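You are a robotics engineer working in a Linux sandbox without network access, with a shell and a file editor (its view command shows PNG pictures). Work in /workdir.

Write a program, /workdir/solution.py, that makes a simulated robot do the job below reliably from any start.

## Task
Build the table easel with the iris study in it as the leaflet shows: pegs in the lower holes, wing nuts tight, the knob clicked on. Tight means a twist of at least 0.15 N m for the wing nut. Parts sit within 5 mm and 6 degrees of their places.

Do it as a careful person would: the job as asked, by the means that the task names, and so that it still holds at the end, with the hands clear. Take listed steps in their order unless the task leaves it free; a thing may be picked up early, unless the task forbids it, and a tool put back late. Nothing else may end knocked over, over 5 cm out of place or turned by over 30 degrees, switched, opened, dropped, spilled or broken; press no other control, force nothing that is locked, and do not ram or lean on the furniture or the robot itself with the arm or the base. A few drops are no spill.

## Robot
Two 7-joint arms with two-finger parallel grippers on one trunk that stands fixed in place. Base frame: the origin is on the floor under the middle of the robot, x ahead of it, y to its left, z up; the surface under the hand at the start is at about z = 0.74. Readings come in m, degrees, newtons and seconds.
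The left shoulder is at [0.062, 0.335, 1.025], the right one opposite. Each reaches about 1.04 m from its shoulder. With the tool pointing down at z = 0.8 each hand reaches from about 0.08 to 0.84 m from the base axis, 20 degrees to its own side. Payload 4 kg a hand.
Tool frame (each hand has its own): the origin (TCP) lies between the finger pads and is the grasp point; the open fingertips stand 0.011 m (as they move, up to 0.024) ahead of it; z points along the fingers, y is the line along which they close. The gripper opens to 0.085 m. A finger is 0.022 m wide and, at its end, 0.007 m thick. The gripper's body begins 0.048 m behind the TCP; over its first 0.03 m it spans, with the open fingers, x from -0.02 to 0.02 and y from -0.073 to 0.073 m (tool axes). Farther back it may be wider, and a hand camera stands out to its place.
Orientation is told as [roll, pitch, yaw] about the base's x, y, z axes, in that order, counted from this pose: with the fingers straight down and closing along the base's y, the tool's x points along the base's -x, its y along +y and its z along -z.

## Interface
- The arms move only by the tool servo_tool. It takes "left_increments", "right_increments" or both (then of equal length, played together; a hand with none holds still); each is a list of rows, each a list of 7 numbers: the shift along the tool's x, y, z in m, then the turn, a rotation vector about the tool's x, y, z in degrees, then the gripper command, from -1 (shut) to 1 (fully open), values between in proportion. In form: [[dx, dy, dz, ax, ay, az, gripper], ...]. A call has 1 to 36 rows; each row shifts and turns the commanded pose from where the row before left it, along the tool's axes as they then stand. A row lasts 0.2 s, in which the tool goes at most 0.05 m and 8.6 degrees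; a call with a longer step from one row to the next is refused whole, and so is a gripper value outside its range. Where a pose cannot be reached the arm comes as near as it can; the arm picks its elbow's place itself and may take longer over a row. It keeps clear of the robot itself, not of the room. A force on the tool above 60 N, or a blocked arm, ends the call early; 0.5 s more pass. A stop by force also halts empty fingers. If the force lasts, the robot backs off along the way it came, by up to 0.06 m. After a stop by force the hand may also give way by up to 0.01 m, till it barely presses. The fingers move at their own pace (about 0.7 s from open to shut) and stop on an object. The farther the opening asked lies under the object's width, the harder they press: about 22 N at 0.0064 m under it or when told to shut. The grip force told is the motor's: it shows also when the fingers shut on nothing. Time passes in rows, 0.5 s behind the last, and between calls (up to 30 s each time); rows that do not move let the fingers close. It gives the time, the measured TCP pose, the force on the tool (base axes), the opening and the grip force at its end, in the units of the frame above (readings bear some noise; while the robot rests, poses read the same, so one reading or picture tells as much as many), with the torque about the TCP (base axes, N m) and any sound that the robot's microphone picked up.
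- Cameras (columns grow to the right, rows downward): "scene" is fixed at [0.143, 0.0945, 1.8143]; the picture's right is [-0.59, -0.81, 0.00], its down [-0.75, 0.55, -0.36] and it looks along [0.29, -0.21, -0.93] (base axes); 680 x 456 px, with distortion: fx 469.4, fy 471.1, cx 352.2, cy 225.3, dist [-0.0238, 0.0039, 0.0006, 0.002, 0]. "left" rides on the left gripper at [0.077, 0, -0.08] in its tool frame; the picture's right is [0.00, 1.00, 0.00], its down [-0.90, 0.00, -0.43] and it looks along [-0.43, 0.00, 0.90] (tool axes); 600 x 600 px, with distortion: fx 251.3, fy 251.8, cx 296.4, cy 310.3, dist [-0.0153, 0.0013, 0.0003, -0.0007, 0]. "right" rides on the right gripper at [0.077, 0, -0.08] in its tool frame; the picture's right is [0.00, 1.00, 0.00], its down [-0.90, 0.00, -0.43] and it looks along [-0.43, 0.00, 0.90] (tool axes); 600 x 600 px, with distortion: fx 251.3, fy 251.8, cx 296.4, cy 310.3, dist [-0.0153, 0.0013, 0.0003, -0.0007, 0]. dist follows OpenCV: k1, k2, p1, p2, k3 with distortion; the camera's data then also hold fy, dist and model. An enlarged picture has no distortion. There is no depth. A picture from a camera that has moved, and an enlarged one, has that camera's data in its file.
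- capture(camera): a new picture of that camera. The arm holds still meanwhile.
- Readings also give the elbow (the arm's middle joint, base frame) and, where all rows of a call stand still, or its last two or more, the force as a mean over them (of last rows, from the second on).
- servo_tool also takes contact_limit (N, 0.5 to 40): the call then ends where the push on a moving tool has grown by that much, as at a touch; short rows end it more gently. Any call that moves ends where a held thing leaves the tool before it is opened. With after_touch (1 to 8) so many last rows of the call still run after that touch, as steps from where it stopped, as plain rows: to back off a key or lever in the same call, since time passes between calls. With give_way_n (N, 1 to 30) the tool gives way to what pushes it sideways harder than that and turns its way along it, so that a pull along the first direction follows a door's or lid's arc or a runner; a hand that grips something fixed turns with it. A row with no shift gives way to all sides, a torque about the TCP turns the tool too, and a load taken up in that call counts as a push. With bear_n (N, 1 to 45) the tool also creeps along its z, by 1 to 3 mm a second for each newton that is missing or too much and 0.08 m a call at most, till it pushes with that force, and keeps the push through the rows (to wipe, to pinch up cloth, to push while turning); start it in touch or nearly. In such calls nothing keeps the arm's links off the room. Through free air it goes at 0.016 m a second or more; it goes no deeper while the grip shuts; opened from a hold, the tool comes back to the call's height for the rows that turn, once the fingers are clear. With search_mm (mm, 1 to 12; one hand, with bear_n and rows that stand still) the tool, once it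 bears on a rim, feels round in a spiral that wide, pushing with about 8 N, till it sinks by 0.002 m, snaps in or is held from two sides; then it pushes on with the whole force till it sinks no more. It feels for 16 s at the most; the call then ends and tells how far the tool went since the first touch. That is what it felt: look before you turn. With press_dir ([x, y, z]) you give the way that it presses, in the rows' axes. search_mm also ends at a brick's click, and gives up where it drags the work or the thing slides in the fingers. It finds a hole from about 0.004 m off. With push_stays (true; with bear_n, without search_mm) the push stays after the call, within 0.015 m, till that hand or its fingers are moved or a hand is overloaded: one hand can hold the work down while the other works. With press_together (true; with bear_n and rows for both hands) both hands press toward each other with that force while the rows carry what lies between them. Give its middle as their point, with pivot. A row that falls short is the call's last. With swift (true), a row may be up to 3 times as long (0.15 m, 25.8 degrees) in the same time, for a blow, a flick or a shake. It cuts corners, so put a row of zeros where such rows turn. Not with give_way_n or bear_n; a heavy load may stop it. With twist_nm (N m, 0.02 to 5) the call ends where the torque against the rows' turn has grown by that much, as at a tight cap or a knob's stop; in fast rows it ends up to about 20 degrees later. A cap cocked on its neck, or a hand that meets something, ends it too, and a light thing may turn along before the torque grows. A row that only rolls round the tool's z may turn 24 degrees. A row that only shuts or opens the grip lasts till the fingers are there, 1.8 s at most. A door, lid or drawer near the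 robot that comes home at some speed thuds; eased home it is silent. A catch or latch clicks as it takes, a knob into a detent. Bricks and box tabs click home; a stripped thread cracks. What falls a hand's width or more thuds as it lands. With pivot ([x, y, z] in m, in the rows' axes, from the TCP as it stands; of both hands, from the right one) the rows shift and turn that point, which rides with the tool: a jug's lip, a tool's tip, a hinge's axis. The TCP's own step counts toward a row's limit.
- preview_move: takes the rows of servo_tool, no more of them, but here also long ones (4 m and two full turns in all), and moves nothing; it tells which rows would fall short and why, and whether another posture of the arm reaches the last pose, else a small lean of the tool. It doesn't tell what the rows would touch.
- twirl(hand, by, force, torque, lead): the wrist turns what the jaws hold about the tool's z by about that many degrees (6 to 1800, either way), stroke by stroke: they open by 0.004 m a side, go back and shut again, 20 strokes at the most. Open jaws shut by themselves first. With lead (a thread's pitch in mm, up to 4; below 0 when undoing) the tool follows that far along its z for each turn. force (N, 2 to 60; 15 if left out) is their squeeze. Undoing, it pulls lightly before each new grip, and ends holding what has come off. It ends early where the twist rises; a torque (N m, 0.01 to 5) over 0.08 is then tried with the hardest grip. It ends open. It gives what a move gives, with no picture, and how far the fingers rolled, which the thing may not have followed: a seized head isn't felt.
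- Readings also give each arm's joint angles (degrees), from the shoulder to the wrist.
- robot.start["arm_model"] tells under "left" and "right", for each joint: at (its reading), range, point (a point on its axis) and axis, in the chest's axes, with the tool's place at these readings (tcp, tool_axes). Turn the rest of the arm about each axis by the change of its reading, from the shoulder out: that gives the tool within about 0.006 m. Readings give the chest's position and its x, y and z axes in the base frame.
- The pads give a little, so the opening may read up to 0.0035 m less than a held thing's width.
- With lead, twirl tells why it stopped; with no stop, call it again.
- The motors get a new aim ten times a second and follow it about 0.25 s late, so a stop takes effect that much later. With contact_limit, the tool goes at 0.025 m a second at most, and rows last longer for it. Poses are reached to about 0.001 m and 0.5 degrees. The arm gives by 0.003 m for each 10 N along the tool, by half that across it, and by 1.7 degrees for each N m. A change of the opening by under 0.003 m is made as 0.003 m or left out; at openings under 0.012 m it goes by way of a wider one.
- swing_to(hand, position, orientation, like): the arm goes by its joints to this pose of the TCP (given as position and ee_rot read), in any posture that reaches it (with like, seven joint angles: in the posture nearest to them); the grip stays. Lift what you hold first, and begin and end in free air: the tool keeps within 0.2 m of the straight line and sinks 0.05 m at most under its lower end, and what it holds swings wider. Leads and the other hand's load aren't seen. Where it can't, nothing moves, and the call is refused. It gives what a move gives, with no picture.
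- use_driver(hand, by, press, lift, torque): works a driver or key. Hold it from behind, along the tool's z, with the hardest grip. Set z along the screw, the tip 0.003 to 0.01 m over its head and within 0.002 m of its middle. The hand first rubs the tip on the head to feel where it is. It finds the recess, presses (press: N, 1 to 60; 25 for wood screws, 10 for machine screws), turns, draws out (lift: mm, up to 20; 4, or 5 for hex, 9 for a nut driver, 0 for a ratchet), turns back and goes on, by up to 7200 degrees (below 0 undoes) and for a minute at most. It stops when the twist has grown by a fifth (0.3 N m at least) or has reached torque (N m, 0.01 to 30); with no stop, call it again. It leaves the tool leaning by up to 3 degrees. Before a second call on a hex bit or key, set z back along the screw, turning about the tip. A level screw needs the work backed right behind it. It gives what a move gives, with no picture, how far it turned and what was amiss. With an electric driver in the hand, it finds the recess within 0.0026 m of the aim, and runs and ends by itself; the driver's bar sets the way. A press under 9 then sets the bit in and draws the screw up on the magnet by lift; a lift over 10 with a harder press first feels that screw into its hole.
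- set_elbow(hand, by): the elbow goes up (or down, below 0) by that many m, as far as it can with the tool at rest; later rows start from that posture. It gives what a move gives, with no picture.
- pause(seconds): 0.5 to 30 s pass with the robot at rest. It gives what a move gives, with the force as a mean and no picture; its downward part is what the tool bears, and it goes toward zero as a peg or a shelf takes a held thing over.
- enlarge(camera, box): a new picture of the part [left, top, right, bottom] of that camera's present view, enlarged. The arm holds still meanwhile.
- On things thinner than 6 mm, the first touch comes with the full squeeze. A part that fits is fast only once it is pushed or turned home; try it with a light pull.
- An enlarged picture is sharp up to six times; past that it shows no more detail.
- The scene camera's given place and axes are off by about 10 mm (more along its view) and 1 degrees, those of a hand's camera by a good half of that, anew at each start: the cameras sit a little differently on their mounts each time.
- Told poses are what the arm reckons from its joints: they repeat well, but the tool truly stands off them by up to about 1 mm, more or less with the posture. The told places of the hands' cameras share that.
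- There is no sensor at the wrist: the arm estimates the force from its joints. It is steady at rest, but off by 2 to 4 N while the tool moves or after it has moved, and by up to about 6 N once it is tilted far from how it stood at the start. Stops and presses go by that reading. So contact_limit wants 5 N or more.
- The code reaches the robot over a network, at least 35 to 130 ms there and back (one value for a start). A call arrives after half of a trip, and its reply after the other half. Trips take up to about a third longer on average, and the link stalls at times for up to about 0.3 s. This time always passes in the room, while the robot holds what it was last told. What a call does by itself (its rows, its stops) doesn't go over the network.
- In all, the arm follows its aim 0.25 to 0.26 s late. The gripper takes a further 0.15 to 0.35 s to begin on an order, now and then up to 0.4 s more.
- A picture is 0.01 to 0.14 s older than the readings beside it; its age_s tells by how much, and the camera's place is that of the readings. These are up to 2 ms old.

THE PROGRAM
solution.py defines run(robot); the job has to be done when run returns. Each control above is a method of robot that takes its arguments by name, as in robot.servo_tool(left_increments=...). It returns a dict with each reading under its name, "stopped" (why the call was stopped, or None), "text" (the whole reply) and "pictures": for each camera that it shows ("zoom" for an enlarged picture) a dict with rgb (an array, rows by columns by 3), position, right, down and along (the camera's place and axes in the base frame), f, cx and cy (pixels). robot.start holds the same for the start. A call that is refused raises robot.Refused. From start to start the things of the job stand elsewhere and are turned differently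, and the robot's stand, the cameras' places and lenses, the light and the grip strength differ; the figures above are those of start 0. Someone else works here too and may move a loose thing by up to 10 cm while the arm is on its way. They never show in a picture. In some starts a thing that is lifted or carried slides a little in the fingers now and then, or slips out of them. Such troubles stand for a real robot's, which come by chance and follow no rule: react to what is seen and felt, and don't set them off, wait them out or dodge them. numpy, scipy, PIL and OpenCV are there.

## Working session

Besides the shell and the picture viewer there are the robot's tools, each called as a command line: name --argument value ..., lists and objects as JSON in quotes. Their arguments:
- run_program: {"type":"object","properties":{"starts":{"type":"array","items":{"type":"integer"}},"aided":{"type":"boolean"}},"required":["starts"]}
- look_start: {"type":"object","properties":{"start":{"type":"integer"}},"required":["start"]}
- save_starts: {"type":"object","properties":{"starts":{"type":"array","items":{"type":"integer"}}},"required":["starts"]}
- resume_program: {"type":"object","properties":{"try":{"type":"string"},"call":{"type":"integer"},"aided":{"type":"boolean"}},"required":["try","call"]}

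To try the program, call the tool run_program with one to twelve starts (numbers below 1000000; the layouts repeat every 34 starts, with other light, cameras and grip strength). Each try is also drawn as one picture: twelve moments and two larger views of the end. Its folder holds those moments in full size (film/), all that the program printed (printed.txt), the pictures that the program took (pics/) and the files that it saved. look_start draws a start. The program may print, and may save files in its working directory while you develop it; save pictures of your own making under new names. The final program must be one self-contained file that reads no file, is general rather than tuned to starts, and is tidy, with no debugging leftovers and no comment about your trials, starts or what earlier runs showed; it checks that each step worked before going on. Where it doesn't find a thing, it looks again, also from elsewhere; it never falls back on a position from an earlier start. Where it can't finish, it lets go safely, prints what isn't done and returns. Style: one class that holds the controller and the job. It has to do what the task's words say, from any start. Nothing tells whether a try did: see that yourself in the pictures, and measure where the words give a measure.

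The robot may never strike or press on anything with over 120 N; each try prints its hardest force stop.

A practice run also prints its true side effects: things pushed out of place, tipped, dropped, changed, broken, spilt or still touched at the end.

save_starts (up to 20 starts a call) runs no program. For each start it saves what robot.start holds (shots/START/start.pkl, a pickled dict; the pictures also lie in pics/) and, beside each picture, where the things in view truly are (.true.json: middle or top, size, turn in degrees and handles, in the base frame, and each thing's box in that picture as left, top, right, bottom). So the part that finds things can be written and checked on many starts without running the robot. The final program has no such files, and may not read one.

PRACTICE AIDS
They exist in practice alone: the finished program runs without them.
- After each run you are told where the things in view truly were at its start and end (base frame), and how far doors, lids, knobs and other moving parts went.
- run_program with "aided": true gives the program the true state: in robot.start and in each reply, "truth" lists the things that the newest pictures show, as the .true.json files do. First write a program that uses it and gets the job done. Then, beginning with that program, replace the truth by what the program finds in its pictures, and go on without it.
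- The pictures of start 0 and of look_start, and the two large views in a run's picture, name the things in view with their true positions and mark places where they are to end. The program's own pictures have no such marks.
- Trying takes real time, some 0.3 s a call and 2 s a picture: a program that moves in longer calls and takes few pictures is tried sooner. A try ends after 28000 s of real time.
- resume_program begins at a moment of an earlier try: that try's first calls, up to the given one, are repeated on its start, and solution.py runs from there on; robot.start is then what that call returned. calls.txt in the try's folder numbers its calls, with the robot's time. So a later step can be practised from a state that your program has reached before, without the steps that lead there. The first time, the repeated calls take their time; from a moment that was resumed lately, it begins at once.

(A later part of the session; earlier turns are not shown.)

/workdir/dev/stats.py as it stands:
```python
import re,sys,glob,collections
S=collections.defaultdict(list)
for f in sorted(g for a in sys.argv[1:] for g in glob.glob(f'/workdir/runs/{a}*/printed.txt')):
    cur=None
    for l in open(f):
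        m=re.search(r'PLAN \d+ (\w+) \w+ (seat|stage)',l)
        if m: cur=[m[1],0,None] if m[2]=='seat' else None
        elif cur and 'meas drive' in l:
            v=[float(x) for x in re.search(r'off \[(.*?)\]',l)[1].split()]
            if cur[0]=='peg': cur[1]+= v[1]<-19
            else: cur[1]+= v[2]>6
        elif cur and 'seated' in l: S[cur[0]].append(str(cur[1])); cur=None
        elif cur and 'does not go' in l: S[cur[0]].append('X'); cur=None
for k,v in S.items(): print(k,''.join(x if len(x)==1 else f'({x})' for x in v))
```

```bash
cd /workdir && cat src/o_plan.py
```

```text
    # ------------------------------------------------------------ choosing grasps

    def obstacles(self, without=None):
        parts = [hull_at(part.sort, part.pose) for part in self.parts if part is not without and part.pose is not None]
        return np.concatenate([*self.fixtures.values(), *self.ghosts, *parts])

    def standing(self, number):
        """The obstacles that cannot be cleared away when the step of this number is due."""
        boxes = [*self.fixtures.values()] + [hull_at(KINDS[step.name], self.site @ step.seat) for step in LEAFLET[:number]]
        study = self.parts[STUDY]
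        return np.concatenate(boxes + ([hull_at(study.sort, study.pose)] if number < STUDY and study.pose is not None else []))

    def options(self, hand, sort, poses, index, fixed, leads=()):
        """Which of the grasps the hand can have on a part at the pose beside each, and at what cost.

        Without leads, the part goes straight up from the table and so does the empty hand. With them,
        it passes these offsets, and the empty hand may also draw back along the fingers.
        """
        grasps, arm = grasps_of(sort), hand.arm
        tools = poses @ grasps.tool[index]
        on_table, leads = not len(leads), np.array(leads if len(leads) else [LIFT * UP])
        wrists = tools[:, :3, 3] - tools[:, :3, 2] * arm.lengths[2] - arm.shoulder
        far = np.maximum(np.linalg.norm(wrists, axis=1), np.linalg.norm(wrists + leads[-1], axis=1))
        which = np.nonzero((tools[:, 2, 2] < 0.3) & (far < 0.729))[0]
        boxes = placed(grasps.boxes[index[which]], tools[which])
        fine = (lowest(boxes[:, :4]) > self.height + FLOOR_ROOM) & (lowest(boxes[:, 4:]) > self.height + 0.004)
        which, boxes = which[fine], boxes[fine]

        def gaps(boxes, offsets, against, far):
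            moving = boxes.copy()
            moving[:, :, 3] += np.reshape(offsets, (-1, 1, 3))
            return clearance(moving, against, far)

        gap = np.full((len(which), 2), np.inf)
        corners_of_way = np.vstack([np.zeros(3), leads])
        for a, b in zip(corners_of_way, leads):
            for offset in np.linspace(a, b, int(np.linalg.norm(b - a) / 0.022) + 2):
                fingers, body = gaps(boxes[:, :4], offset, fixed, 0.006), gaps(boxes[:, 4:], offset, fixed, 0.01)
                gap = np.minimum(gap, np.column_stack([fingers, body]))
                fine = gap.min(1) > 0.0008
                which, boxes, gap = which[fine], boxes[fine], gap[fine]
        own = placed(grasps.boxes[index[which]], grasps.tool[index[which]])
        exits = np.full((len(which), 3), np.nan)
        for way in ([UP * np.ones((len(which), 1))] if on_table else [UP * np.ones((len(which), 1)), -tools[which, :3, 2]]):
            free = np.ones(len(which), bool)
            for length in np.array([0.2, 0.5, 1.0]) * LIFT:
                in_part = np.einsum('nji,nj->ni', poses[which, :3, :3], way * length)
                needed = 0.006 if length == LIFT else -0.0003
                free &= gaps(own, in_part, placed(sort.form.body, np.eye(4))[0], 0.007) > needed
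                if not on_table:
                    free &= gaps(boxes, way * length, fixed, 0.002) > 0.0008
            exits[free] = way[free] * LIFT
        fine = np.isfinite(exits[:, 0])
        which, gap, exits = which[fine], gap[fine], exits[fine]
        joints = postures(arm, tools[which])
        cost, ends = strain(arm, joints), []
        for offset in [leads[-1]] + [exits] * (not on_table):
            there = tools[which]
            there[:, :3, 3] += offset
            ends.append(postures(arm, there))
            cost = np.where(np.abs(ends[-1] - joints).max(2) < 70, np.maximum(cost, strain(arm, ends[-1])), np.inf)
        best = np.argsort(cost, 1)[:, :8]
        cost = np.take_along_axis(cost, best, 1)
        cost += ((1 - gap / (0.006, 0.01)) ** 2 @ (1.5, 3) + 0.5 * (1 + tools[which, 2, 2]))[:, None]
        fine = np.isfinite(cost[:, 0])
        return Record(hand=hand, which=which[fine], index=index[which][fine], pose=poses[which][fine], exit=exits[fine],
                      cost=cost[fine], joints=np.take_along_axis(ends[0], best[..., None], 1)[fine])

    def all_options(self, hand, sort, poses, index, fixed, leads=()):
        """The options for each of the grasps at each of the poses."""
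        poses = np.reshape(poses, (-1, 4, 4))
        return self.options(hand, sort, np.repeat(poses, len(index), 0), np.tile(index, len(poses)), fixed, leads)

    def picks(self, part, fixed):
        """For each hand, the options for taking a part from where it lies; those like a grasp that failed cost more."""
        grasps = grasps_of(part.sort)
        found = [self.all_options(hand, part.sort, part.pose, np.arange(len(grasps.cost)), fixed) for hand in self.hands]
        for picks, (hand, tool) in itertools.product(found, part.shunned):
            unlike = (grasps.tool[picks.index] - tool)[:, :3] / (0.5, 0.5, 0.5, 0.025)
            picks.cost += (3 if hand is picks.hand else 1) * np.exp(-(unlike ** 2).sum((1, 2)))[:, None]
        return found

    def cheapest(self, part, picks, places, fixed, extra=None):
        """The best move that takes a part by one of the picks and sets it down by one of the places."""
        hand, grasps = picks.hand, grasps_of(part.sort)
        row = np.full(len(grasps.cost), -1)
        row[picks.index] = np.arange(len(picks.index))
        k = np.nonzero(row[places.index] >= 0)[0]
        base = grasps.cost[places.index[k]] + (0 if extra is None else extra[k])
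        order = np.argsort(base + places.cost[k, 0] + picks.cost[row[places.index[k]], 0])[:400]
        k, base = k[order], base[order]
        i = row[places.index[k]]
        a, b = np.nan_to_num(picks.joints[i][:, :, None]), np.nan_to_num(places.joints[k][:, None])
        cost = base[:, None, None] + picks.cost[i][:, :, None] + places.cost[k][:, None]
        cost = cost + np.abs(a - b).max(3) / 150 + 2 * (a[..., 5] * b[..., 5] < 0)
        cost += np.abs(a - self.joints(hand)).max(3) / 400
        for flat in np.argsort(cost, None)[:60]:
            n, p, q = np.unravel_index(flat, cost.shape)
            links = link_boxes(hand.arm, [a[n, p, 0], b[n, 0, q]])[:, 1:]
            if np.isfinite(cost[n, p, q]) and clearance(links, fixed).min() > 0.03 and lowest(links).min() > self.height + 0.03:
                grasp = picks.index[i[n]]
                return Record(part=part, hand=hand, tool=grasps.tool[grasp], width=grasps.width[grasp], pick=a[n, p, 0],
                              place=b[n, 0, q], goal=places.pose[k[n]], exit=places.exit[k[n]], cost=cost[n, p, q],
                              step=None, lean=np.eye(4))
        return None

    @staticmethod
    def varied(sort, index, costs, *rests):
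        """Some of the cheapest grasps, all unlike, that suit the part lying in each of these ways."""
        grasps = grasps_of(sort)
        index = index[np.argsort(grasps.cost[index] + costs)]
        for rest in rests:
            tools = rest @ grasps.tool[index]
            index = index[(lowest(placed(grasps.boxes[index], tools)) > FLOOR_ROOM) & (tools[:, 2, 2] < -0.1)]
        keys = np.round(np.hstack([grasps.tool[index, :3, 2] * 9, grasps.tool[index, :3, 1] * 9,
                                   grasps.tool[index, :3, 3] / 0.05]))
        return index[np.sort(np.unique(keys, axis=0, return_index=True)[1])][:24]

    def seatings(self, hand, step, fixed, index=None):
        """The options for setting a step's part in its seat in the easel."""
        sort, grasps = KINDS[step.name], grasps_of(KINDS[step.name])
        index = np.arange(len(grasps.cost)) if index is None else index
        index = index[grasps.cost[index] < WEAK]
        if step.name == 'nut':
            index = index[grasps.width[index] < 0.02]
        if step.name == 'knob':
            index = index[grasps.tool[index, 2, 2] < -0.85][:400]
        for point in step.sights:
            tools = grasps.tool[index]
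            seen = apply(inverse(CAMERA), np.einsum('nji,nj->ni', tools[:, :3, :3], point - tools[:, :3, 3]))
            beside = np.linalg.norm((tools @ CAMERA)[:, :2, 3], axis=1) > 0.045
            index = index[(seen[:, 1] < 0.58 * seen[:, 2]) & (seen[:, 1] > -seen[:, 2]) & beside]
        turns = np.array([turn('z', a) for a in range(0, 360, 15)]) if step.name == 'nut' else sort.alike
        return self.all_options(hand, sort, self.site @ step.seat @ turns, index, fixed, step.leads @ self.site[:3, :3].T)

    def spots(self, part, rest, fixed):
        """For one free spot on the table after another, the poses that the part may be laid in there."""
        xy = np.stack(np.meshgrid(np.arange(0.24, 0.9, 0.02), np.arange(-0.6, 0.5, 0.02)), -1).reshape(-1, 2)
        points = np.column_stack([xy, np.full(len(xy), self.height + 0.004)])
        fixed = np.concatenate([fixed, self.reserved] + [each.room for each in self.loose() if each is not part])
        dots = placed(np.zeros((1, 3, 2)), np.array([shift(*p) for p in points]))
        room = np.minimum(clearance(dots, fixed, 0.07), self.within(points) - 0.03)
        cost = np.linalg.norm(xy - HANDY, axis=1) / 0.1 - room / 0.025 + np.where(room > 0.025, 0, np.inf)
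        while np.isfinite(cost.min()):
            spot = xy[cost.argmin()]
            cost[np.linalg.norm(xy - spot, axis=1) < 0.03] = np.inf
            poses = np.array([shift(*spot, self.height) @ turn('z', yaw) @ rest for yaw in range(0, 360, 20)])
            gap = clearance(placed(part.sort.form.hull, poses), fixed, 0.03)
            edge = np.array([self.within(apply(pose, corners(part.sort.form.bounds))).min() for pose in poses])
            fine = (gap > 0.016) & (edge > 0.015)
            if fine.any():
                yield poses[fine], (0.03 - gap[fine]) / 0.02

    def within(self, points):
        """How far points lie inside the table's edges."""
        local = apply(inverse(self.table.pose), points)
        return np.min([local[..., 0], self.table.depth - local[..., 0], -local[..., 1]], 0)

    def direct_move(self, part, step, picks, fixed):
        """The best move that takes a part straight to its seat."""
        moves = [self.cheapest(part, pick, self.seatings(pick.hand, step, fixed, pick.index), fixed) for pick in picks]
        move = min(filter(None, moves), key=lambda move: move.cost, default=None)
        if move:
            move.step, move.turn = step, rigid(inverse(self.site @ step.seat) @ move.goal)
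        return move

    def next_move(self, part, step):
        """The move that seats a part or, if there is no good one, lays it down so that there will be one."""
        fixed = self.obstacles(part)
        picks = self.picks(part, fixed)
        direct = self.direct_move(part, step, picks, fixed)
        if step.name == 'study' or direct and direct.cost < 6 + 3 * part.layings:
            return direct
        staged = self.staging(part, step, picks, fixed, fixed)
        return direct if direct and (not staged or staged.cost + 1 > direct.cost) else staged

    def clearing(self, part):
        """The move that lays a part aside for later."""
        fixed, number = self.obstacles(part), self.last_use(part)
        later = np.concatenate([fixed, self.standing(number)])
        return None if number == STUDY else self.staging(part, LEAFLET[number], self.picks(part, fixed), fixed, later)

    @staticmethod
    def last_use(part):
        return max(number for number, step in enumerate(LEAFLET) if step.name == part.name)

    def staging(self, part, step, picks, fixed, later):
        """The best move to a spot on the table from which the part gets on to its seat, among the later obstacles."""
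        sort, grasps = part.sort, grasps_of(part.sort)
        every = np.arange(len(grasps.cost))
        seatings = [self.seatings(hand, step, later, every) for hand in self.hands]
        layings = sorted(sort.layings, key=lambda laying: -round(3 * laying[0][2, :3] @ step.seat[2, :3]))
        for rank, (rest, lean) in enumerate(layings):
            firsts = [(pick, self.varied(sort, pick.index, pick.cost[:, 0], rest @ lean)) for pick in picks]
            seconds = []
            for seating in seatings:
                costs = np.full(len(every), np.inf)
                np.minimum.at(costs, seating.index, grasps.cost[seating.index] + seating.cost[:, 0])
                seconds.append((seating.hand, self.varied(sort, seating.index, seating.cost[:, 0], rest), costs))
            if rank and not any(len(index) for _, index, _ in seconds):
                seconds = [(hand, self.varied(sort, every, 0, rest, layings[0][0]), grasps.cost + 3) for hand in self.hands]
            firsts, seconds = ([entry for entry in entries if len(entry[1])] for entries in (firsts, seconds))
            best, found = None, 0
            for poses, crowding in itertools.islice(self.spots(part, rest, later), 30) if firsts and seconds else ():
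                then = np.full(len(poses), np.inf)
                for hand, index, costs in seconds:
                    again = self.all_options(hand, sort, poses, index, later)
                    np.minimum.at(then, again.which // len(index), costs[again.index] + again.cost[:, 0])
                fine = np.isfinite(then)
                for pick, index in firsts if fine.any() else ():
                    places = self.all_options(pick.hand, sort, poses[fine] @ lean, index, fixed)
                    move = self.cheapest(part, pick, places, fixed, (then + crowding)[fine][places.which // len(index)])
                    if move:
                        found += 1
                        best = move if best is None or move.cost < best.cost else best
                if best and best.cost < 4 + 0.5 * found:
                    break
            if best:
                best.lean = lean
                return best
        return None

    def pick_cost(self, sort, pose, fixed):
        """What it would cost to take a part that lies so among these obstacles."""
        grasps, least = grasps_of(sort), np.inf
        for picks in (self.all_options(hand, sort, pose, np.arange(len(grasps.cost)), fixed) for hand in self.hands):
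            cost = grasps.cost[picks.index, None] + picks.cost
            best = np.unravel_index(np.argsort(cost, None)[:200], cost.shape)
            links = link_boxes(picks.hand.arm, np.nan_to_num(picks.joints[best]))[:, 1:]
            least = min(least, cost[best][clearance(links, fixed) > 0.04].min(initial=np.inf))
        return least

    def is_hemmed_in(self, part):
        """Whether a loose part lies where the easel is to stand, or so that it would be hard to take later."""
        key = np.round(np.array([part.pose, self.site]) / 0.01).tobytes()
        if part.hemmed[0] != key:
            gap = clearance(hull_at(part.sort, part.pose)[None], placed(EASEL_ROOM, self.site)[0])[0]
            now, later = (self.pick_cost(part.sort, part.pose, self.standing(n)) for n in (0, self.last_use(part)))
            part.hemmed = key, gap < 0.006 or later > max(now + 0.8, 3.5) or np.isinf(later)
        return part.hemmed[1]

    def making_room(self, part, attempt, depth=1):
        """The move that clears away a loose part without which the attempt would find a move for this one."""
        others = [each for each in self.loose() if each is not part and each.name != 'study' and each.layings < 4]
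        others.sort(key=lambda each: np.linalg.norm(self.centre(each) - self.centre(part)))
        homes = [each.pose for each in others]
        for absent in [[each] for each in others] + [others]:
            for each in absent:
                each.pose = None
            move = attempt()
            for each, home in zip(others, homes):
                each.pose = home
            if move:
                hands = placed(hand_boxes(move.width, FINGER_ROOM), np.array([part.pose, move.goal]) @ move.tool)
                part.room = np.concatenate([*hands, grown(hull_at(part.sort, move.goal), 0.02)])
                for each in absent:
                    if len(absent) == 1 or clearance(hull_at(each.sort, each.pose)[None], part.room)[0] < 0.005:
                        move = self.clearing(each) or depth and self.making_room(each, lambda: self.clearing(each), 0)
                        if move:
                            return move
        return None

    def shoving(self, part):
        """The move that pushes a part along the table with the shut fingertips, toward where it is easier to take."""
        fixed, standing, shut, best = self.obstacles(part), self.standing(self.done), hand_boxes(0.0), None
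        tools = np.array([turn('z', yaw) @ turn('y', lean) @ turn('z', roll) @ frame(FINGERS_DOWN) for yaw, lean, roll
                          in itertools.product(range(0, 360, 15), (0, 15, 25, 35, 45, 60), range(0, 360, 45))])
        tools[:, :2, 3] = self.centre(part)[:2] - tools[:, :2, 2] * fingertip(0.0)
        tools[:, 2, 3] = self.height + 0.002 - lowest(placed(shut, tools))
        tools = tools[lowest(placed(shut[:4], tools)) < self.height + 0.004]
        for yaw in range(0, 360, 20):
            along, starts, ahead = turn('z', yaw)[:3, 0], tools.copy(), {}
            for length in (0.025, 0.04, 0.06, 0.09, 0.12):
                slide = np.array([moved(part.pose, along * (length + more)) for more in (-0.01, 0, 0.012)])
                if (clearance(placed(part.sort.form.hull, slide), fixed).min() < 0.006
                        or self.within(apply(slide[-1], corners(part.sort.form.bounds))).min() < 0.04):
                    break
                room = clearance(placed(part.sort.form.hull, slide[1]), standing, 0.15)[0]
                costs = [self.pick_cost(part.sort, slide[1], boxes) for boxes in (fixed, standing)]
                ahead[length] = min(costs[0], costs[1] + 4, 25) - 30 * room
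            near = np.arange(len(starts))
            for _ in range(60 if ahead else 0):
                near = near[clearance(placed(shut, starts[near]), hull_at(part.sort, part.pose), 0.006) < 0.005]
                starts[near, :3, 3] -= 0.003 * along
            starts = starts[clearance(placed(shut, starts), fixed, 0.004) > 0.003]
            for length in ahead if len(starts) else ():
                then = min(cost + 60 * (far - length) + 10 * far for far, cost in ahead.items() if far >= length)
                offsets = [LIFT * UP, 0.03 * UP, *np.outer(np.linspace(0, length, 6), along)]
                ways = np.array([shift(*offset) @ starts for offset in offsets])
                ways = ways[:, np.min([clearance(placed(shut, poses), fixed, 0.004) for poses in ways], 0) > 0.003]
                for hand in self.hands if ways.size else ():
                    first, *others = (postures(hand.arm, ways[k]) for k in (0, 2, -1))
                    cost = np.max([strain(hand.arm, q) + 99 * ~(np.abs(q - first).max(2) < 60) for q in (first, *others)], 0)
                    cost += (then + 3 * np.maximum(-ways[0, :, :3, 2] @ along, 0) + ways[0, :, 2, 2])[:, None]
                    i, k = np.unravel_index(cost.argmin(), cost.shape)
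                    if cost[i, k] < (best.cost if best else 50):
                        best = Record(part=part, hand=hand, way=ways[[0, 2, -1], i], pick=first[i, k], tool=None,
                                      goal=moved(part.pose, length * along), cost=cost[i, k])
        return best

    def plan(self):
        """The next move: one that makes room where room is needed, else one that brings the step's part on."""
        step = LEAFLET[self.done]
        hemmed = sorted(filter(self.is_hemmed_in, self.loose()), key=lambda part: part.name != step.name)
        own = [part for part in hemmed[:1] if part.name == step.name]
        move = first_of(self.clearing(part) for part in hemmed[len(own):] if part.layings < 3)
        stuck = [part for part in hemmed if part.sort.small and part.shoves < 4
                 and np.isinf(self.pick_cost(part.sort, part.pose, self.standing(self.done)))]
        move = move or first_of(map(self.shoving, stuck))
        if move:
            return move
        twins = [part for part in self.loose() if part.name == step.name]
        moves = [move for move in (self.next_move(part, step) for part in twins) if move]
        if moves:
            return min(moves, key=lambda move: move.cost + 2 * (move.step is None) - 9 * any(move.part is p for p in own))
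        move = (first_of(self.making_room(part, lambda: self.next_move(part, step)) for part in twins)
                or first_of(self.shoving(part) for part in twins + hemmed if part.shoves < 5 and part.name != 'study'))
        if move is None:
            for part in twins:
                self.disbelieve(part)
            raise Trouble(f'there is no way to bring the {step.name} to its seat')
        return move

    # ------------------------------------------------------------ choosing the site

    def from_above(self, point, headings, fixed, opening, rolls=(-180, 180)):
        """The best hand, pose and posture for having the fingertips straight down on a point; None if there is none."""
        poses = np.array([shift(*point) @ turn('z', yaw) @ frame(FINGERS_DOWN) @ shift(0, 0, -fingertip(0.01))
                          for yaw in headings])
        blocked = clearance(placed(hand_boxes(opening)[2:], poses), fixed) < 0.002
        best = Record(cost=np.inf)
        for hand in self.hands:
            joints = postures(hand.arm, shift(0, 0, 0.025) @ poses)
            cost = strain(hand.arm, joints) + np.abs(np.nan_to_num(joints) - self.joints(hand)).max(2) / 200
            roll = joints[..., 6] * hand.arm.signs[6]
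            cost[blocked[:, None] | (roll < rolls[0]) | (roll > rolls[1])] = np.inf
            i, k = np.unravel_index(cost.argmin(), cost.shape)
            if cost[i, k] < best.cost:
                best = Record(cost=cost[i, k], hand=hand, pose=poses[i], joints=joints[i, k])
        return best if np.isfinite(best.cost) else None

    def rehearse(self, budget):
        """What building at the site would cost, as far as the budget goes, and the boxes that the hands would need."""
        total, zones = 0.0, [placed(EASEL_ROOM, self.site)[0]]
        for number in (15, 10, 11, STUDY, 8, 5, 6, 12, 7, 14, 9, 3, 4, 1, 2):
            step, fixed = LEAFLET[number], self.standing(number)
            grasps, part = grasps_of(KINDS[step.name]), self.parts[number]
            if number == STUDY and part.pose is not None:
                move = self.direct_move(part, step, self.picks(part, fixed), fixed)
                total += 0.3 * move.cost if move else 30
                continue
            good = np.nonzero(grasps.cost < 1.6)[0]
            seatings = [self.seatings(hand, step, fixed, good[::1 + len(good) // 1300 * 2]) for hand in self.hands]
            costs = np.concatenate([grasps.cost[each.index] + each.cost[:, 0] for each in seatings])
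            total += 0.3 * np.sort(costs)[:6].mean() if len(costs) else 30
            if len(costs):
                index, pose = (np.concatenate([getattr(each, field) for each in seatings])[costs.argmin()]
                               for field in ('index', 'pose'))
                zones.append(placed(grasps.boxes[index], pose @ grasps.tool[index])[0])
            if step.name == 'peg':
                total += 4 * (self.peg_pusher(number, PEG_DIPS[2], self.standing(0)) is None)
            if step.name in ('nut', 'knob'):
                point = apply(self.site, (step.seat[0, 3], 0, KNOB_TOP if step.name == 'knob' else PADDLE_HEIGHT))
                stand = self.from_above(point, range(0, 360, 45), fixed, CLEAR_OF_WINGS)
                total += 0.5 * stand.cost if stand else 30
            if total > budget:
                break
        zones = np.concatenate(zones)
        return total, zones[lowest(zones[:, None]) < self.height + 0.06]

    def sites(self):
        """Yields the places where the easel might stand, each with the cost of getting the sole there and making room."""
        sole = self.parts[0]
        others = [hull_at(part.sort, part.pose) for part in self.loose() if part is not sole]

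        def in_the_way(poses):
            return sum(clearance(placed(EASEL_ROOM, poses), boxes, 0.01) < 0.006 for boxes in others)

        for pose in sole.pose @ sole.sort.alike if sole.pose[2, 2] > 0.9 else ():
            room = clearance(placed(EASEL_ROOM, pose), self.standing(0))[0]
            if room > 0.012:
                yield pose, 0.8 * in_the_way(pose)[0] + 2 * (room < 0.025)
        poses = np.array([shift(x, y, self.height) @ turn('z', yaw) for x in np.arange(0.36, 0.64, 0.025)
                          for y in np.arange(-0.45, 0.25, 0.025) for yaw in range(-180, 1, 15)])
        poses = poses[[self.within(apply(pose, corners(block(214, (-88, 78), 0)))).min() > 0.03 for pose in poses]]
        room = clearance(placed(EASEL_ROOM, poses), self.standing(0), 0.12)
        effort = 2.5 + 0.8 * in_the_way(poses)
        promise = effort + np.linalg.norm(poses[:, :2, 3] - HANDY, axis=1) / 0.12 - room / 0.05 - poses[:, 0, 1]
        promise[room < 0.03] = np.inf
        for _ in range(8):
            if np.isfinite(promise.min()):
                best = promise.argmin()
                yield poses[best], effort[best]
                promise[np.abs((poses - poses[best]) / (0.6, 0.6, 0.6, 0.06)).max((1, 2)) < 1] = np.inf

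    def choose_site(self):
        """Settles where the easel will stand: where the sole lies, unless another place is worth the work."""
        best = Record(cost=np.inf)
        for self.site, effort in self.sites():
            cost, zones = self.rehearse(best.cost - effort)
            if cost + effort < best.cost:
                best = Record(cost=cost + effort, site=self.site, zones=zones)
        self.site, self.reserved, sole = best.site, best.zones, self.parts[0]
        if min(np.abs(self.site - pose).max() for pose in sole.pose @ sole.sort.alike) < 1e-6:
            sole.pose, self.done = self.site, 1
```

```bash
cd /workdir && python3 dev/stats.py 045 | cut -c1-220; for d in runs/04[0-5]_start*; do echo -n "$d: "; awk '/drive mast/{m=1;next} /drive /{m=0} m&&/caught/{printf "%.0f ", $NF} /seated .* mast/{printf "| %s; ", $4}' $d/printed.txt; echo; done
```

```text
foot 00300020205100011
upright 000000000000000
peg 2003X0010000000
trough 0000001
ledge 0000000
rail 0000000
nut 0200010050110X1
mast 8X0XX0000XX0
study 000000
clamp 000000
knob 010000
runs/040_start0: 
runs/040_start1: 
runs/041_start11: 
runs/041_start3: 
runs/041_start6: | True; 
runs/041_start8: 
runs/042_start11: 
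runs/042_start3: 
runs/042_start4: | True; 
runs/042_start8: 
runs/043_start37: 
runs/043_start38: 
runs/043_start42: 
runs/043_start45: 
runs/044_start11: 
runs/044_start3: 
runs/044_start4: 
runs/044_start8: | True; 
runs/045_start10: | True; 
runs/045_start12: | True; 
runs/045_start14: | True; 
runs/045_start15: | True; 
runs/045_start19: 
runs/045_start5: | False; | False; 
runs/045_start7: | False; | False; 
runs/045_start9: | False; | True; 
```

```bash
cd /workdir && sed -n 1,110p src/b_arm.py
```

```text
# ---------------------------------------------------------------- the arms

def spins(axis, angles):
    """Rotation matrices about y or z, for an array of angles in radians."""
    c, s, zero, one = np.cos(angles), np.sin(angles), np.zeros_like(angles), np.ones_like(angles)
    rows = (c, zero, s, zero, one, zero, -s, zero, c) if axis == 'y' else (c, -s, zero, s, c, zero, zero, zero, one)
    return np.stack(rows, -1).reshape(np.shape(angles) + (3, 3))


def make_arm(model, chest):
    """The arm's measures when it stands straight up, its joints turning about z and y by turns."""
    back, points, axes = np.eye(4), [], []
    for at, point, axis in zip(model['at'], model['point'], model['axis']):
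        points.append(apply(back, point))
        axes.append(back[:3, :3] @ axis)
        back = about(points[-1], turn(axes[-1], -at)) @ back
    tool = back @ frame(np.array(model['tool_axes']).T, model['tcp'])
    tool[:3, :3] = np.round(tool[:3, :3])
    return Record(shoulder=chest + (points[0][0], points[0][1], points[1][2]), range=np.array(model['range'], float),
                  signs=np.sign([a[2 - i % 2] for i, a in enumerate(axes)]), tool=tool[:3, :3],
                  offsets=(points[2][1] - points[0][1], points[4][1] - points[2][1]),
                  lengths=(points[3][2] - points[1][2], points[5][2] - points[3][2], tool[2, 3] - points[5][2]))


def forward(arm, joints):
    """Tool poses, elbows and wrists for an array of joint angles."""
    q = np.radians(np.asarray(joints, float) * arm.signs)
    upper = spins('z', q[..., 0]) @ spins('y', q[..., 1])
    rolled = upper @ spins('z', q[..., 2])
    fore = rolled @ spins('y', q[..., 3])
    hand = fore @ spins('z', q[..., 4]) @ spins('y', q[..., 5]) @ spins('z', q[..., 6])
    elbow = arm.shoulder + upper @ (0, arm.offsets[0], arm.lengths[0])
    wrist = elbow + rolled[..., 1] * arm.offsets[1] + fore[..., 2] * arm.lengths[1]
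    pose = np.zeros(q.shape[:-1] + (4, 4))
    pose[..., :3, :3], pose[..., :3, 3], pose[..., 3, 3] = hand @ arm.tool, wrist + hand[..., 2] * arm.lengths[2], 1
    return pose, elbow, wrist


ARM_ROLLS = np.arange(-120.0, 121.0, 20.0)


def postures(arm, poses, rolls=ARM_ROLLS):
    """Joint angles [pose, posture, joint] for each roll of the upper arm and both ways of the wrist; NaN if none."""
    (a, b), (upper, fore, hand) = arm.offsets, arm.lengths
    to = (poses[:, :3, 3] - poses[:, :3, 2] * hand - arm.shoulder)[:, None]
    q3 = np.radians(rolls * arm.signs[2])[None] + np.zeros((len(poses), 1))
    c3, s3 = np.cos(q3), np.sin(q3)
    with np.errstate(invalid='ignore'):
        rest = (to ** 2).sum(2) - a * a - b * b - upper ** 2 - fore ** 2 - 2 * a * b * c3
        q4 = np.arctan2(a * s3, upper) + arm.signs[3] * np.arccos(rest / (2 * fore * np.hypot(upper, a * s3)))
        x, y = fore * np.sin(q4) * c3 - b * s3, a + fore * np.sin(q4) * s3 + b * c3
        z = upper + fore * np.cos(q4)
        q2 = np.arccos(to[..., 2] / np.hypot(x, z)) - np.arctan2(x, z)
    q1 = np.arctan2(to[..., 1], to[..., 0]) - np.arctan2(y, np.cos(q2) * x + np.sin(q2) * z)
    base = spins('z', q1) @ spins('y', q2) @ spins('z', q3) @ spins('y', q4)
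    m = base.swapaxes(-1, -2) @ (poses[:, None, :3, :3] @ arm.tool.T)
    q5, q7 = np.arctan2(m[..., 1, 2], m[..., 0, 2]), np.arctan2(m[..., 2, 1], -m[..., 2, 0])
    q6 = np.arccos(np.clip(m[..., 2, 2], -1, 1))
    q = np.concatenate([np.stack([q1, q2, q3, q4, q5, q6, q7], -1),
                        np.stack([q1, q2, q3, q4, q5 + np.pi, -q6, q7 + np.pi], -1)], 1)
    return (np.degrees(q) * arm.signs + 180) % 360 - 180


def strain(arm, joints):
    """What a posture costs: little with the elbow up and the joints far from their ends, infinite beyond them."""
    q = np.nan_to_num(joints)
    room = np.minimum(q - arm.range[:, 0], arm.range[:, 1] - q)
    swing, lift = (np.radians(q[..., i] * arm.signs[i]) for i in (0, 1))
    inward = -arm.lengths[0] * np.sin(lift) * np.sin(swing) * np.sign(arm.shoulder[1])
    cost = ((np.maximum(25 - room, 0) / 20) ** 2).sum(-1) + (np.maximum(35 - q[..., 3], 0) / 20) ** 2
    cost += (np.maximum(25 - np.abs(q[..., 5]), 0) / 15) ** 2 + (np.maximum(15 - np.abs(q[..., 1]), 0) / 15) ** 2
    cost += (q[..., 2] / 110) ** 2 + 0.3 * (q[..., 5] < 0) + (np.maximum(inward - 0.22, 0) / 0.1) ** 2
    cost += (np.maximum(0.08 - arm.lengths[0] * np.cos(lift), 0) / 0.1) ** 2
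    usable = np.isfinite(joints).all(-1) & (room > 4).all(-1) & (q[..., 3] > 12) & (np.abs(q[..., 0]) < 130)
    return np.where(usable, cost, np.inf)


def track(arm, joints, poses):
    """The joint angles along the poses when the joints move as little as they can; None where they can't follow."""
    path = []
    for pose in poses:
        for _ in range(8):
            tools = forward(arm, joints + np.vstack([np.zeros(7), 0.01 * np.eye(7)]))[0]
            tools = np.concatenate([tools, pose[None]])
            spin = tools[1:, :3, :3] @ tools[0, :3, :3].T
            change = np.hstack([tools[1:, :3, 3] - tools[0, :3, 3],
                                0.15 * (spin[:, [2, 0, 1], [1, 2, 0]] - spin[:, [1, 2, 0], [2, 0, 1]])])
            if np.linalg.norm(change[7]) < 0.001:
                break
            slope = change[:7].T / 0.01
            joints = joints + slope.T @ np.linalg.solve(slope @ slope.T + 2e-8 * np.eye(6), change[7])
        else:
            return None
        if (joints < arm.range[:, 0] + 2).any() or (joints > arm.range[:, 1] - 2).any():
            return None
        path.append(joints)


def straight(start, end, pace=0.04, spin=7.5):
    """Poses on the straight way from one pose to another, so many metres and degrees apart at the most."""
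    distance, angle = apart(start, end)
    count = int(max(np.ceil(distance / pace - 1e-6), np.ceil(angle / spin - 1e-6), 1))
    return [between(start, end, (i + 1) / count) for i in range(count)]


def by_joints(arm, start, end):
    """Joint angles on the straight way between two postures, so close that the tool takes one row for each."""
```

```bash
cd /workdir && sed -n 110,205p src/b_arm.py; for s in 5 7 10 12 14; do echo == $s; awk '/PLAN 12 mast.*seat/{m=1} /PLAN 13/{m=0} m&&(/caught/||/hold/||/REHOLD/||/With/||/PLAN/)' runs/045_start$s/printed.txt | cut -c1-150 | head -16; done
```

```text
    """Joint angles on the straight way between two postures, so close that the tool takes one row for each."""
    tools = forward(arm, np.linspace(start, end, 41))[0]
    cosines = (np.einsum('nij,nij->n', tools[1:, :3, :3], tools[:-1, :3, :3]) - 1) / 2
    rows = np.maximum(np.linalg.norm(np.diff(tools[:, :3, 3], axis=0), axis=1) / 0.045,
                      np.degrees(np.arccos(np.clip(cosines, -1, 1))) / 8)
    rows = np.cumsum(np.append(0, np.maximum(rows, np.abs(end - start).max() / 40 / 12) + 1e-6))
    shares = np.interp(np.linspace(0, rows[-1], int(rows[-1]) + 2)[1:], rows, np.linspace(0, 1, 41))
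    return start + shares[:, None] * (end - start)


# ---------------------------------------------------------------- keeping clear

def fingertip(opening):
    """How far the fingertips stand ahead of the TCP."""
    return 0.0243 - 0.057 + np.sqrt(0.057 ** 2 - (opening / 2 - 0.005) ** 2)


def hand_boxes(opening, wider=0.0):
    """The hand in its tool frame: the pads, the fingers' backs, knuckles and links, the body, camera and wrist.

    The fingers' boxes also hold them when they are opened so much wider.
    """
    inner, outer = opening / 2 / MM, (opening + wider) / 2 / MM
    tip, root = fingertip(opening) / MM, fingertip(opening + wider) / MM - 38
    finger = [(22, (inner, outer + 7), (root, tip)), (17, (inner + 7, outer + 14), (root, tip - 6)),
              (40, (inner + 1, outer + 34), (root - 20, tip - 38)),
              (40, (min(inner + 1, 20), 71 + outer / 7), (-93, -39))]
    return np.array([block(x, sorted((side * y[0], side * y[1])), z) for x, y, z in finger for side in (-1, 1)]
                    + [block(46, 88, (-104, -45)), block(82, 82, (-255, -98)), block((-59, -30), 40, (-126, -80)),
                       block((60, 105), 40, (-122, -76)), block((35, 70), 18, (-132, -98)),
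                       block((30, 83), 96, (-177, -133)), block(110, 110, (-365, -255))])


def placed(boxes, poses):
    """Boxes at each of the poses as [pose, box, 5, 3]: three axes, the middle and the half sizes."""
    poses = np.reshape(poses, (-1, 4, 4))
    out = np.empty((len(poses), boxes.shape[-3], 5, 3))
    out[:, :, :3] = poses[:, None, :3, :3].swapaxes(-1, -2)
    out[:, :, 3] = boxes.mean(-1) @ poses[:, :3, :3].swapaxes(-1, -2) + poses[:, None, :3, 3]
    out[:, :, 4] = (boxes[..., 1] - boxes[..., 0]) / 2
    return out


def hull_at(sort, pose):
    return placed(sort.form.hull, pose)[0]


def grown(boxes, by):
    boxes = boxes.copy()
    boxes[..., 4, :] += by
    return boxes


def as_blockers(boxes, slack):
    """Placed boxes as things that block a view: each with its extents, its pose and how much smaller it counts."""
    return [(np.stack([-box[4], box[4]], 1)[None], frame(box[:3].T, box[3]), slack) for box in boxes]


def link_boxes(arm, joints):
    """Boxes round the upper arm and the forearm, for each posture."""
    _, elbow, wrist = forward(arm, np.reshape(joints, (-1, 7)))
    ends = [np.broadcast_to(arm.shoulder, elbow.shape), elbow, wrist]
    out = np.empty((len(elbow), 2, 5, 3))
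    for i, radius in enumerate((0.06, 0.052)):
        along = unit(ends[i + 1] - ends[i])
        side = unit(np.cross(along, (0.01, 0.02, 1.0)))
        out[:, i, 0], out[:, i, 1], out[:, i, 2] = side, np.cross(along, side), along
        out[:, i, 3], out[:, i, 4] = (ends[i] + ends[i + 1]) / 2 + 0.02 * along, radius
        out[:, i, 4, 2] = np.linalg.norm(ends[i + 1] - ends[i], axis=1) / 2 + 0.03
    return out


def clearance(movers, fixed, far=0.05):
    """For each set of moving boxes, a lower bound of its distance to the fixed boxes; below 0 where they overlap."""
    least = np.full(len(movers), far)
    if not len(fixed) or not len(movers):
        return least
    if len(movers) > 400:
        return np.concatenate([clearance(movers[k:k + 400], fixed, far) for k in range(0, len(movers), 400)])
    radius = np.linalg.norm(movers[..., 4, :], axis=-1)
    local = (movers[..., 3, :].reshape(-1, 3) @ fixed[:, :3].reshape(-1, 3).T).reshape(radius.shape + (-1, 3))
    outside = np.maximum(np.abs(local - np.einsum('nij,nj->ni', fixed[:, :3], fixed[:, 3])) - fixed[:, 4], 0)
    k, m, n = np.nonzero((outside ** 2).sum(-1) < (radius[..., None] + far) ** 2)
    a, b = movers[k, m], fixed[n]
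    axes = np.concatenate([a[:, :3], b[:, :3], np.cross(a[:, :3, None], b[:, None, :3]).reshape(-1, 9, 3)], 1)
    length = np.linalg.norm(axes, axis=2)
    gap = np.abs(axes @ (a[:, 3] - b[:, 3])[..., None])
    for box in (a, b):
        gap = gap - np.abs(axes @ box[:, :3].swapaxes(1, 2)) @ box[:, 4, :, None]
    np.minimum.at(least, k, np.where(length > 1e-3, gap[..., 0] / np.maximum(length, 1e-3), -1).max(1, initial=-1))
    return least


def lowest(movers):
    """The height of the lowest corner of each set of boxes."""
    return (movers[..., 3, 2] - (np.abs(movers[..., :3, 2]) * movers[..., 4, :]).sum(-1)).min(-1)
== 5
[1562 #784] PLAN 12 mast left seat 1.99 w 10 (0.476,0.143,0.767) tilt 45 dir -140 camup 0.7 | (0.608,0.019,0.975) tilt 45 dir -23 camup -0.7 cpu 0.67
[1595 #794]   hold True 141 0.88 slid [ 0.47 -0.38 -0.49] [ 0.16  0.04 -0.16] true [ 0.81  0.39 -0.16]
[1611 #804]   REHOLD True 33 0.73 [ 25.53  -0.38 -17.02] [ 0.05 21.34 -0.12]
With 13 parts in place: the mast is not seen in its seat.
With 12 parts in place: the mast is not to be found.
With 12 parts in place: the mast is not to be found.
== 7
[1028 #540] PLAN 12 mast left seat 2.51 w 10 (0.622,0.062,0.764) tilt 60 dir -80 camup 0.9 | (0.453,-0.014,0.979) tilt 30 dir -32 camup -0.5 cpu 0.78
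[1057 #551]   hold True 178 0.82 slid [ 0.8   0.03 -0.37] [-0.07 -0.19  0.08] true [ 1.15 -0.65 -1.82]
[1079 #565]   REHOLD True 36 0.78 [-11.99   0.76   2.92] [-0.07 -2.78  0.13]
With 13 parts in place: the mast is not seen in its seat.
With 12 parts in place: the mast is not to be found.
== 10
[1149 #618] PLAN 12 mast left seat 2.44 w 10 (0.515,0.285,0.769) tilt 30 dir -132 camup -0.5 | (0.580,-0.035,0.969) tilt 60 dir -63 camup 0.9 cpu 0.91
[1183 #628]   hold True 188 0.79 slid [-0.54  0.16 -0.18] [-0.16  0.04  0.03] true [ 0.29 -0.71  0.4 ]
[1185 #630]   REHOLD True 164 0.84 [0.13 0.25 1.1 ] [-0.06 -0.44 -0.1 ]
[1202 #643]   caught [1.45 0.41] 81.55
[1208 #649]   caught [0.1  0.52] 81.23
[1214 #655]   caught [ 0.6  -0.25] 82.3
[1220 #661]   caught [ 0.37 -0.25] 82.06
[1226 #667]   caught [-0.4  -0.01] 82.74
[1232 #673]   caught [-0.06 -1.06] 82.54
[1238 #679]   caught [0.1  0.52] 83.26
[1244 #685]   caught [-0.36  0.31] 83.67
[1254 #691]   REHOLD True 136 0.79 [ 0.35 -0.13  0.9 ] [ 0.16  0.69 -0.03]
== 12
[1055 #593] PLAN 12 mast left seat 1.82 w 10 (0.508,0.199,0.767) tilt 45 dir -135 camup 0.7 | (0.575,-0.066,0.975) tilt 45 dir -15 camup -0.7 cpu 0.96
[1082 #604]   hold True 139 0.86 slid [ 2.13 -0.23  8.43] [ 0.11  0.54 -0.11] true [-4.89  0.87  5.75]
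[1084 #606]   REHOLD True 107 0.93 [-8.68  0.04  2.08] [-0.01 -0.8   0.01]
[1093 #615]   caught [0.42 0.24] 192.19
[1100 #621]   caught [ 0.99 -1.37] 191.97
[1106 #627]   caught [-0.81 -0.75] 192.05
[1112 #633]   caught [ 0.06 -0.88] 192.23
[1119 #639]   caught [ 0.84 -0.65] 192.17
[1125 #645]   caught [-0.78  0.38] 191.82
[1132 #651]   caught [ 0.74 -0.22] 191.89
[1138 #657]   caught [1.58 0.17] 191.49
[1145 #663]   caught [0.58 0.34] 191.16
With 12 parts in place: the mast does not go into its seat.
[1153 #667]   hold True 166 0.9 slid [-1.14  0.23  0.35] [ 0.01 -1.03 -0.02] true [1.47 1.84 6.99]
[1172 #679] PLAN 12 mast left seat 2.27 w 10 (0.508,0.197,0.769) tilt 30 dir -135 camup -0.5 | (0.573,-0.067,0.971) tilt 60 dir -15 camup 0.9 cpu 1.06
[1198 #689]   hold True 184 0.8 slid [-1.57 -0.07 -0.25] [ 0.2  -0.05  0.02] true [-0.26 -0.23  0.12]
== 14
[1223 #712] PLAN 12 mast left seat 2.73 w 10 (0.404,0.092,0.769) tilt 30 dir -80 camup -0.5 | (0.614,-0.054,0.970) tilt 60 dir -67 camup 0.9 cpu 0.66
[1242 #721]   hold True 149 0.76 slid [ 0.4  -0.09  2.1 ] [0.21 1.37 0.09] true [-0.9   2.2   0.01]
[1261 #738]   caught [1.3  0.25] 193.77
[1267 #744]   caught [0.27 0.37] 193.55
[1273 #750]   caught [ 0.2  -0.79] 193.22
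[1279 #756]   caught [-1.34  0.08] 193.12
[1285 #762]   caught [0.58 0.13] 193.25
[1291 #768]   caught [-0.9   1.25] 192.97
[1297 #774]   caught [-0.9   0.24] 193.16
[1303 #780]   caught [-0.33 -2.3 ] 193.36
[1309 #786]   caught [0.27 1.59] 192.77
With 12 parts in place: the mast does not go into its seat.
[1317 #790]   hold True 148 0.78 slid [-0.29 -0.03 -1.84] [-0.23 -1.33  0.05] true [-0.84  0.44 -0.48]
[1341 #801] PLAN 12 mast left seat 3.11 w 10 (0.406,0.097,0.767) tilt 45 dir -80 camup 0.7 | (0.616,-0.055,0.975) tilt 45 dir -66 camup -0.7 cpu 1.08
[1372 #811]   hold True 132 0.88 slid [0.09 0.13 0.33] [-0.03  0.17  0.04] true [-0.48  0.04 -0.32]
[1374 #813]   REHOLD True 120 0.86 [ 1.01 -0.09  7.99] [ 0.08  0.72 -0.07]
```

```bash
cd /workdir && cat dev/oracle.py dev/load.py dev/smoke.py build.sh dev/sub.py; ls runs/045_start12/*.pkl | tr '\n' ' '
```

```text
exec(open('/workdir/dev/load.py').read())
import traceback
class Kin(FakeRobot):
    def __init__(s,n):
        super().__init__(n); s.r={k:v for k,v in s.start.items() if k!='pictures'}; s.r['text']=''; s.r['stopped']=None
        s.arm={h:make_arm(s.start['arm_model'][h],np.array(s.start['chest position'])) for h in('left','right')}
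        s.T={h:pose_from_reading(s.r[h+'_position'],s.r[h+'_ee_rot']) for h in s.arm}; s.width=0; s.rolled=0; s.t=0; s.swings=0; s.short=0; s.calls=0
    def out(s,h):
        s.r[h+'_position']=s.T[h][:3,3].tolist(); s.r[h+'_ee_rot']=angles_of(s.T[h]); s.r['time']=s.t; s.calls+=1; return dict(s.r)
    def servo_tool(s,**a):
        h='left' if 'left_increments' in a else 'right'; rows=a[h+'_increments']; P=[]; assert 0<len(rows)<=36
        for r in rows:
            assert np.linalg.norm(r[:3])<=.05 and np.linalg.norm(r[3:6])<=(24 if not any(r[:5]) else 8.6) and abs(r[6])<=1,r
            s.T[h]=s.T[h]@nudge([*r[:3],*np.radians(r[3:6])]); P.append(s.T[h]); s.t+=max(.2,np.linalg.norm(r[:3])/.025*('contact_limit' in a))
        s.t+=.7
        if not any(any(r[:5]) for r in rows): p=[np.array(s.r[h+'_joint angles'])+np.eye(7)[6]*s.arm[h].signs[6]*sum(r[5] for r in rows)]
        else: p=track(s.arm[h],np.array(s.r[h+'_joint angles']),P)
        if p is None:
            s.short+=1; print('      !! short',h,tdesc(P[-1]),np.round(s.r[h+'_joint angles']),[f.name for f in traceback.extract_stack()[-7:-3]])
            Q=postures(s.arm[h],P[-1][None])[0]; c=np.abs(np.nan_to_num(Q,nan=999)-s.r[h+'_joint angles']).max(1); q=Q[c.argmin()] if c.min()<500 else np.array(s.r[h+'_joint angles'])
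        else: q=p[-1]
        s.r[h+'_joint angles']=q.tolist(); o=(rows[-1][6]+1)/2*.085
        s.r[h+'_opening']=max(o,s.width if h==s.wh else 0)
        if abs(o-.017)<1e-6 and rows[0][5]>0: s.rolled+=sum(r[5] for r in rows)
        s.r[h+'_gripper_force']=max(0,(s.rolled-2000)/10)
        s.r['text']='heard: snap' if o==0 and not s.width else ''
        return s.out(h)
    wh=None
    def swing_to(s,hand,position,orientation,like):
        s.T[hand]=pose_from_reading(position,orientation); s.r[hand+'_joint angles']=like; s.t+=5; s.swings+=1; return s.out(hand)
class Oracle(EaselBuilder):
    verbose=True
    def survey(s):
        T=true_parts(s.n)
        s.fixtures['unseen'] = placed(block((250, 1500), 3000, (0, 940))[None], np.eye(4))[0]
        for h in s.hands: h.rest=s.resting_place(h)
        s.scene.blockers=[(CHEST[None],np.eye(4),0.)]+[b for h in s.hands for b in as_blockers(s.arm_boxes(h),-.008)]
        ok=s.read_room(s.scene)
        for h in s.hands: s.park(h)
        del s.fixtures['unseen']
        for p in s.parts:
            i=next((i for i,t in enumerate(T) if t.name==p.name),None)
            if i is None: print('NO TRUTH',p.name); raise SystemExit
            p.pose=T.pop(i).pose; p.last=None
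        s.fixtures['rack']=placed(RACK[None],s.parts[13].pose)[0]
    def picture(s,hand,points=None,margin=12): s.robot.t+=.2; return Record(tool=s.tool(hand) if hand else None,hand=hand)
    def look_over(s,h,p): return True
    def glance(s): pass
    def check_hold(s,h,around=None): return Record()
    def refit(s,*a): return Record(count=100,share=1)
    def measure(s,m,*a): s.meas+=1
    def is_seated(s,v): return True
    def see_from_above(s,h,p): return .202
    def review(s): s.unsure=None
    meas=0
    def pick(s,m):
        s.log.append(f"{m.part.name}{'' if m.step else '>'}:{m.hand.name[0]}{m.cost:.1f}")
        if s.verbose: print(f'   t={s.robot.t:.0f}',m.part.name,m.hand.name,'seat' if m.step else 'stage',round(m.cost,2),tdesc(m.part.pose@m.tool),'|',tdesc(m.goal@m.tool),'cpu',round(time.time()-s.t0,1))
        s.robot.width=0; s.m=m; super().pick(m)
    def shove(s,m):
        s.log.append(f"{m.part.name}~:{m.hand.name[0]}{m.cost:.1f}")
        if s.verbose: print('   shove',m.part.name,m.hand.name,m.cost,tdesc(m.way[1]),tdesc(m.way[2]),'cpu',round(time.time()-s.t0,1))
        super().shove(m); m.part.pose=m.goal; m.part.last=None; s.ghosts=[]
    def set_jaws(s,h,o):
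        s.robot.wh=h.name; s.robot.width=s.m.width if o==0 and sys._getframe(1).f_code.co_name=='pick' else 0
        super().set_jaws(h,o)
    def tighten(s,n): s.robot.rolled=0; super().tighten(n); s.robot.rolled=0
    def peek(s,m):
        k=np.linalg.eigvalsh(s.insight(m,m.hand.aim)); n=s.meas; super().peek(m); s.log[-1]+='*'*(s.meas-n)
        if s.verbose: print('        insight',k.round(1).ravel(),'peeks',s.meas-n)
    def peg_pusher(s,p,dip,ar):
        r=super().peg_pusher(p,dip,ar)
        if r and s.done>6: s.log.append(f'P{dip}')
        return r
    def disbelieve(s,p):
        if os.environ.get('DUMP'): dump_state(s,'/tmp/st.pkl')
        raise SystemExit(print('==',s.n,'NO WAY',p.name,s.centre(p),' '.join(s.log)))
    def rehearse(s,b):
        r=super().rehearse(b)
        if s.verbose: print('      site',s.site[:2,3],round(heading(s.site[:3,0])),round(r[0],1),'budget',round(b,1))
        return r
if __name__=='__main__':
    for n in map(int,sys.argv[1].split(',')):
        s=Oracle(Kin(n)); s.n=n; s.t0=time.time(); s.log=[]; s.verbose=len(sys.argv)>2
        try: s.build(); s.finish()
        except SystemExit: continue
        print(f'== {n} site {s.site[:2,3].round(2)} {heading(s.site[:3,0]):.0f} t={s.robot.t:.0f} calls={s.robot.calls} swings={s.robot.swings} short={s.robot.short} cpu={time.time()-s.t0:.0f}',' '.join(s.log),flush=True)
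import sys,pickle,time,glob,json
sys.path.insert(0,'/workdir/dev')
_src=''.join(open(f).read() for f in sorted(glob.glob('/workdir/src/[a-z]_*.py')))
open('/tmp/all.py','w').write(_src)
exec(compile(_src,'/tmp/all.py','exec'))
exec(open('/workdir/dev/aid.py').read())
np.set_printoptions(precision=4,suppress=True,linewidth=160)
exec(open('/workdir/dev/load.py').read())
import os; os.makedirs('/tmp/sm',exist_ok=True); os.chdir('/tmp/sm')
exec(open('/workdir/dev/log.py').read())
n=int(sys.argv[1]); r=FakeRobot(n); b=EaselBuilder(r)
def call(control,**a): return r.start
b.call=call
views=[b.picture(h) for h in (None,*b.hands)]
print(b.read_room(views[0]))
b.truth=true_things(n)
for v in views[::-1]:
    b.detect(v,[v],0.6,sag=8); b.detect(v,[v],0.6,any_way=True)
print([p.name for p in b.missing()])
b.parts=[Record(**{**vars(q),'pose':p.pose,'name':p.name,'sort':p.sort}) for p,q in zip(true_parts(n),b.parts)]
for p in b.parts:
    b.vs=[]
    for v in views[1:]:
        g=b.likeliest(p,[v]); print(p.name,round(g.mark,2),g.sighted,g.expected,np.round(apart(g.pose,p.pose),3),end=' | ')
    print()
for v in views:
    try: b.verify(v,b.loose(),.3)
    except Trouble as t: print(t)
#!/bin/bash
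# usage: build.sh [dev files...]
cd /workdir; cat src/[a-z]_*.py "$@" > solution.py; python3 -c "import ast;ast.parse(open('/workdir/solution.py').read())"; wc -l solution.py
def sub(f,a,b,n=1):
    f='/workdir/'+f; s=open(f).read(); assert s.count(a)>=1,(f,a[:80]); s=s.replace(a,b) if n==0 else s.replace(a,b,n); open(f,'w').write(s)
def method(f,name,new):
    """replaces a def (method or function) by new text"""
    import re
    f='/workdir/'+f; s=open(f).read()
    m=re.search(r'^( *)(@staticmethod\n *)?def '+name+r'\(',s,re.M); assert m,name
    ind=len(m.group(1)); rest=s[m.end():]
    e=re.search(r'\n\n+(?= {0,%d}\S)'%ind,rest); end=m.end()+(e.start()+1 if e else len(rest))
    s=s[:m.start()]+new.strip('\n')+'\n'+s[end:]; open(f,'w').write(s)
runs/045_start12/state106.pkl runs/045_start12/state122.pkl runs/045_start12/state147.pkl runs/045_start12/state169.pkl runs/045_start12/state184.pkl runs/045_start12/state19.pkl runs/045_start12/state21.pkl runs/045_start12/state211.pkl runs/045_start12/state237.pkl runs/045_start12/state281.pkl runs/045_start12/state305.pkl runs/045_start12/state335.pkl runs/045_start12/state36.pkl runs/045_start12/state360.pkl runs/045_start12/state375.pkl runs/045_start12/state402.pkl runs/045_start12/state445.pkl runs/045_start12/state454.pkl runs/045_start12/state482.pkl runs/045_start12/state498.pkl runs/045_start12/state50.pkl runs/045_start12/state523.pkl runs/045_start12/state580.pkl runs/045_start12/state587.pkl runs/045_start12/state593.pkl runs/045_start12/state64.pkl runs/045_start12/state679.pkl runs/045_start12/state708.pkl runs/045_start12/state735.pkl runs/045_start12/state762.pkl runs/045_start12/state790.pkl runs/045_start12/state806.pkl runs/045_start12/state812.pkl runs/045_start12/state818.pkl 
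```

```bash
cd /workdir && grep -n "def dump_state" -A22 dev/aid.py
```

```text
44:def dump_state(owner,f,extra=None):
45-    d={k:v for k,v in vars(owner).items() if k not in('robot','reply')}; d['reply']={k:v for k,v in owner.reply.items() if k not in('pictures','truth')}
46-    for v in [d.get('scene')]+[h.lens for h in d['hands']]:
47-        if hasattr(v,'slopes'): del v.slopes
48-    with open(f,'wb') as o: p=_P(o); p.owner=owner; p.dump((d,extra))
49-def load_state(owner,f):
50-    with open(f,'rb') as o: u=_U(o); u.owner=owner; d,extra=u.load()
51-    vars(owner).update(d); return extra
```

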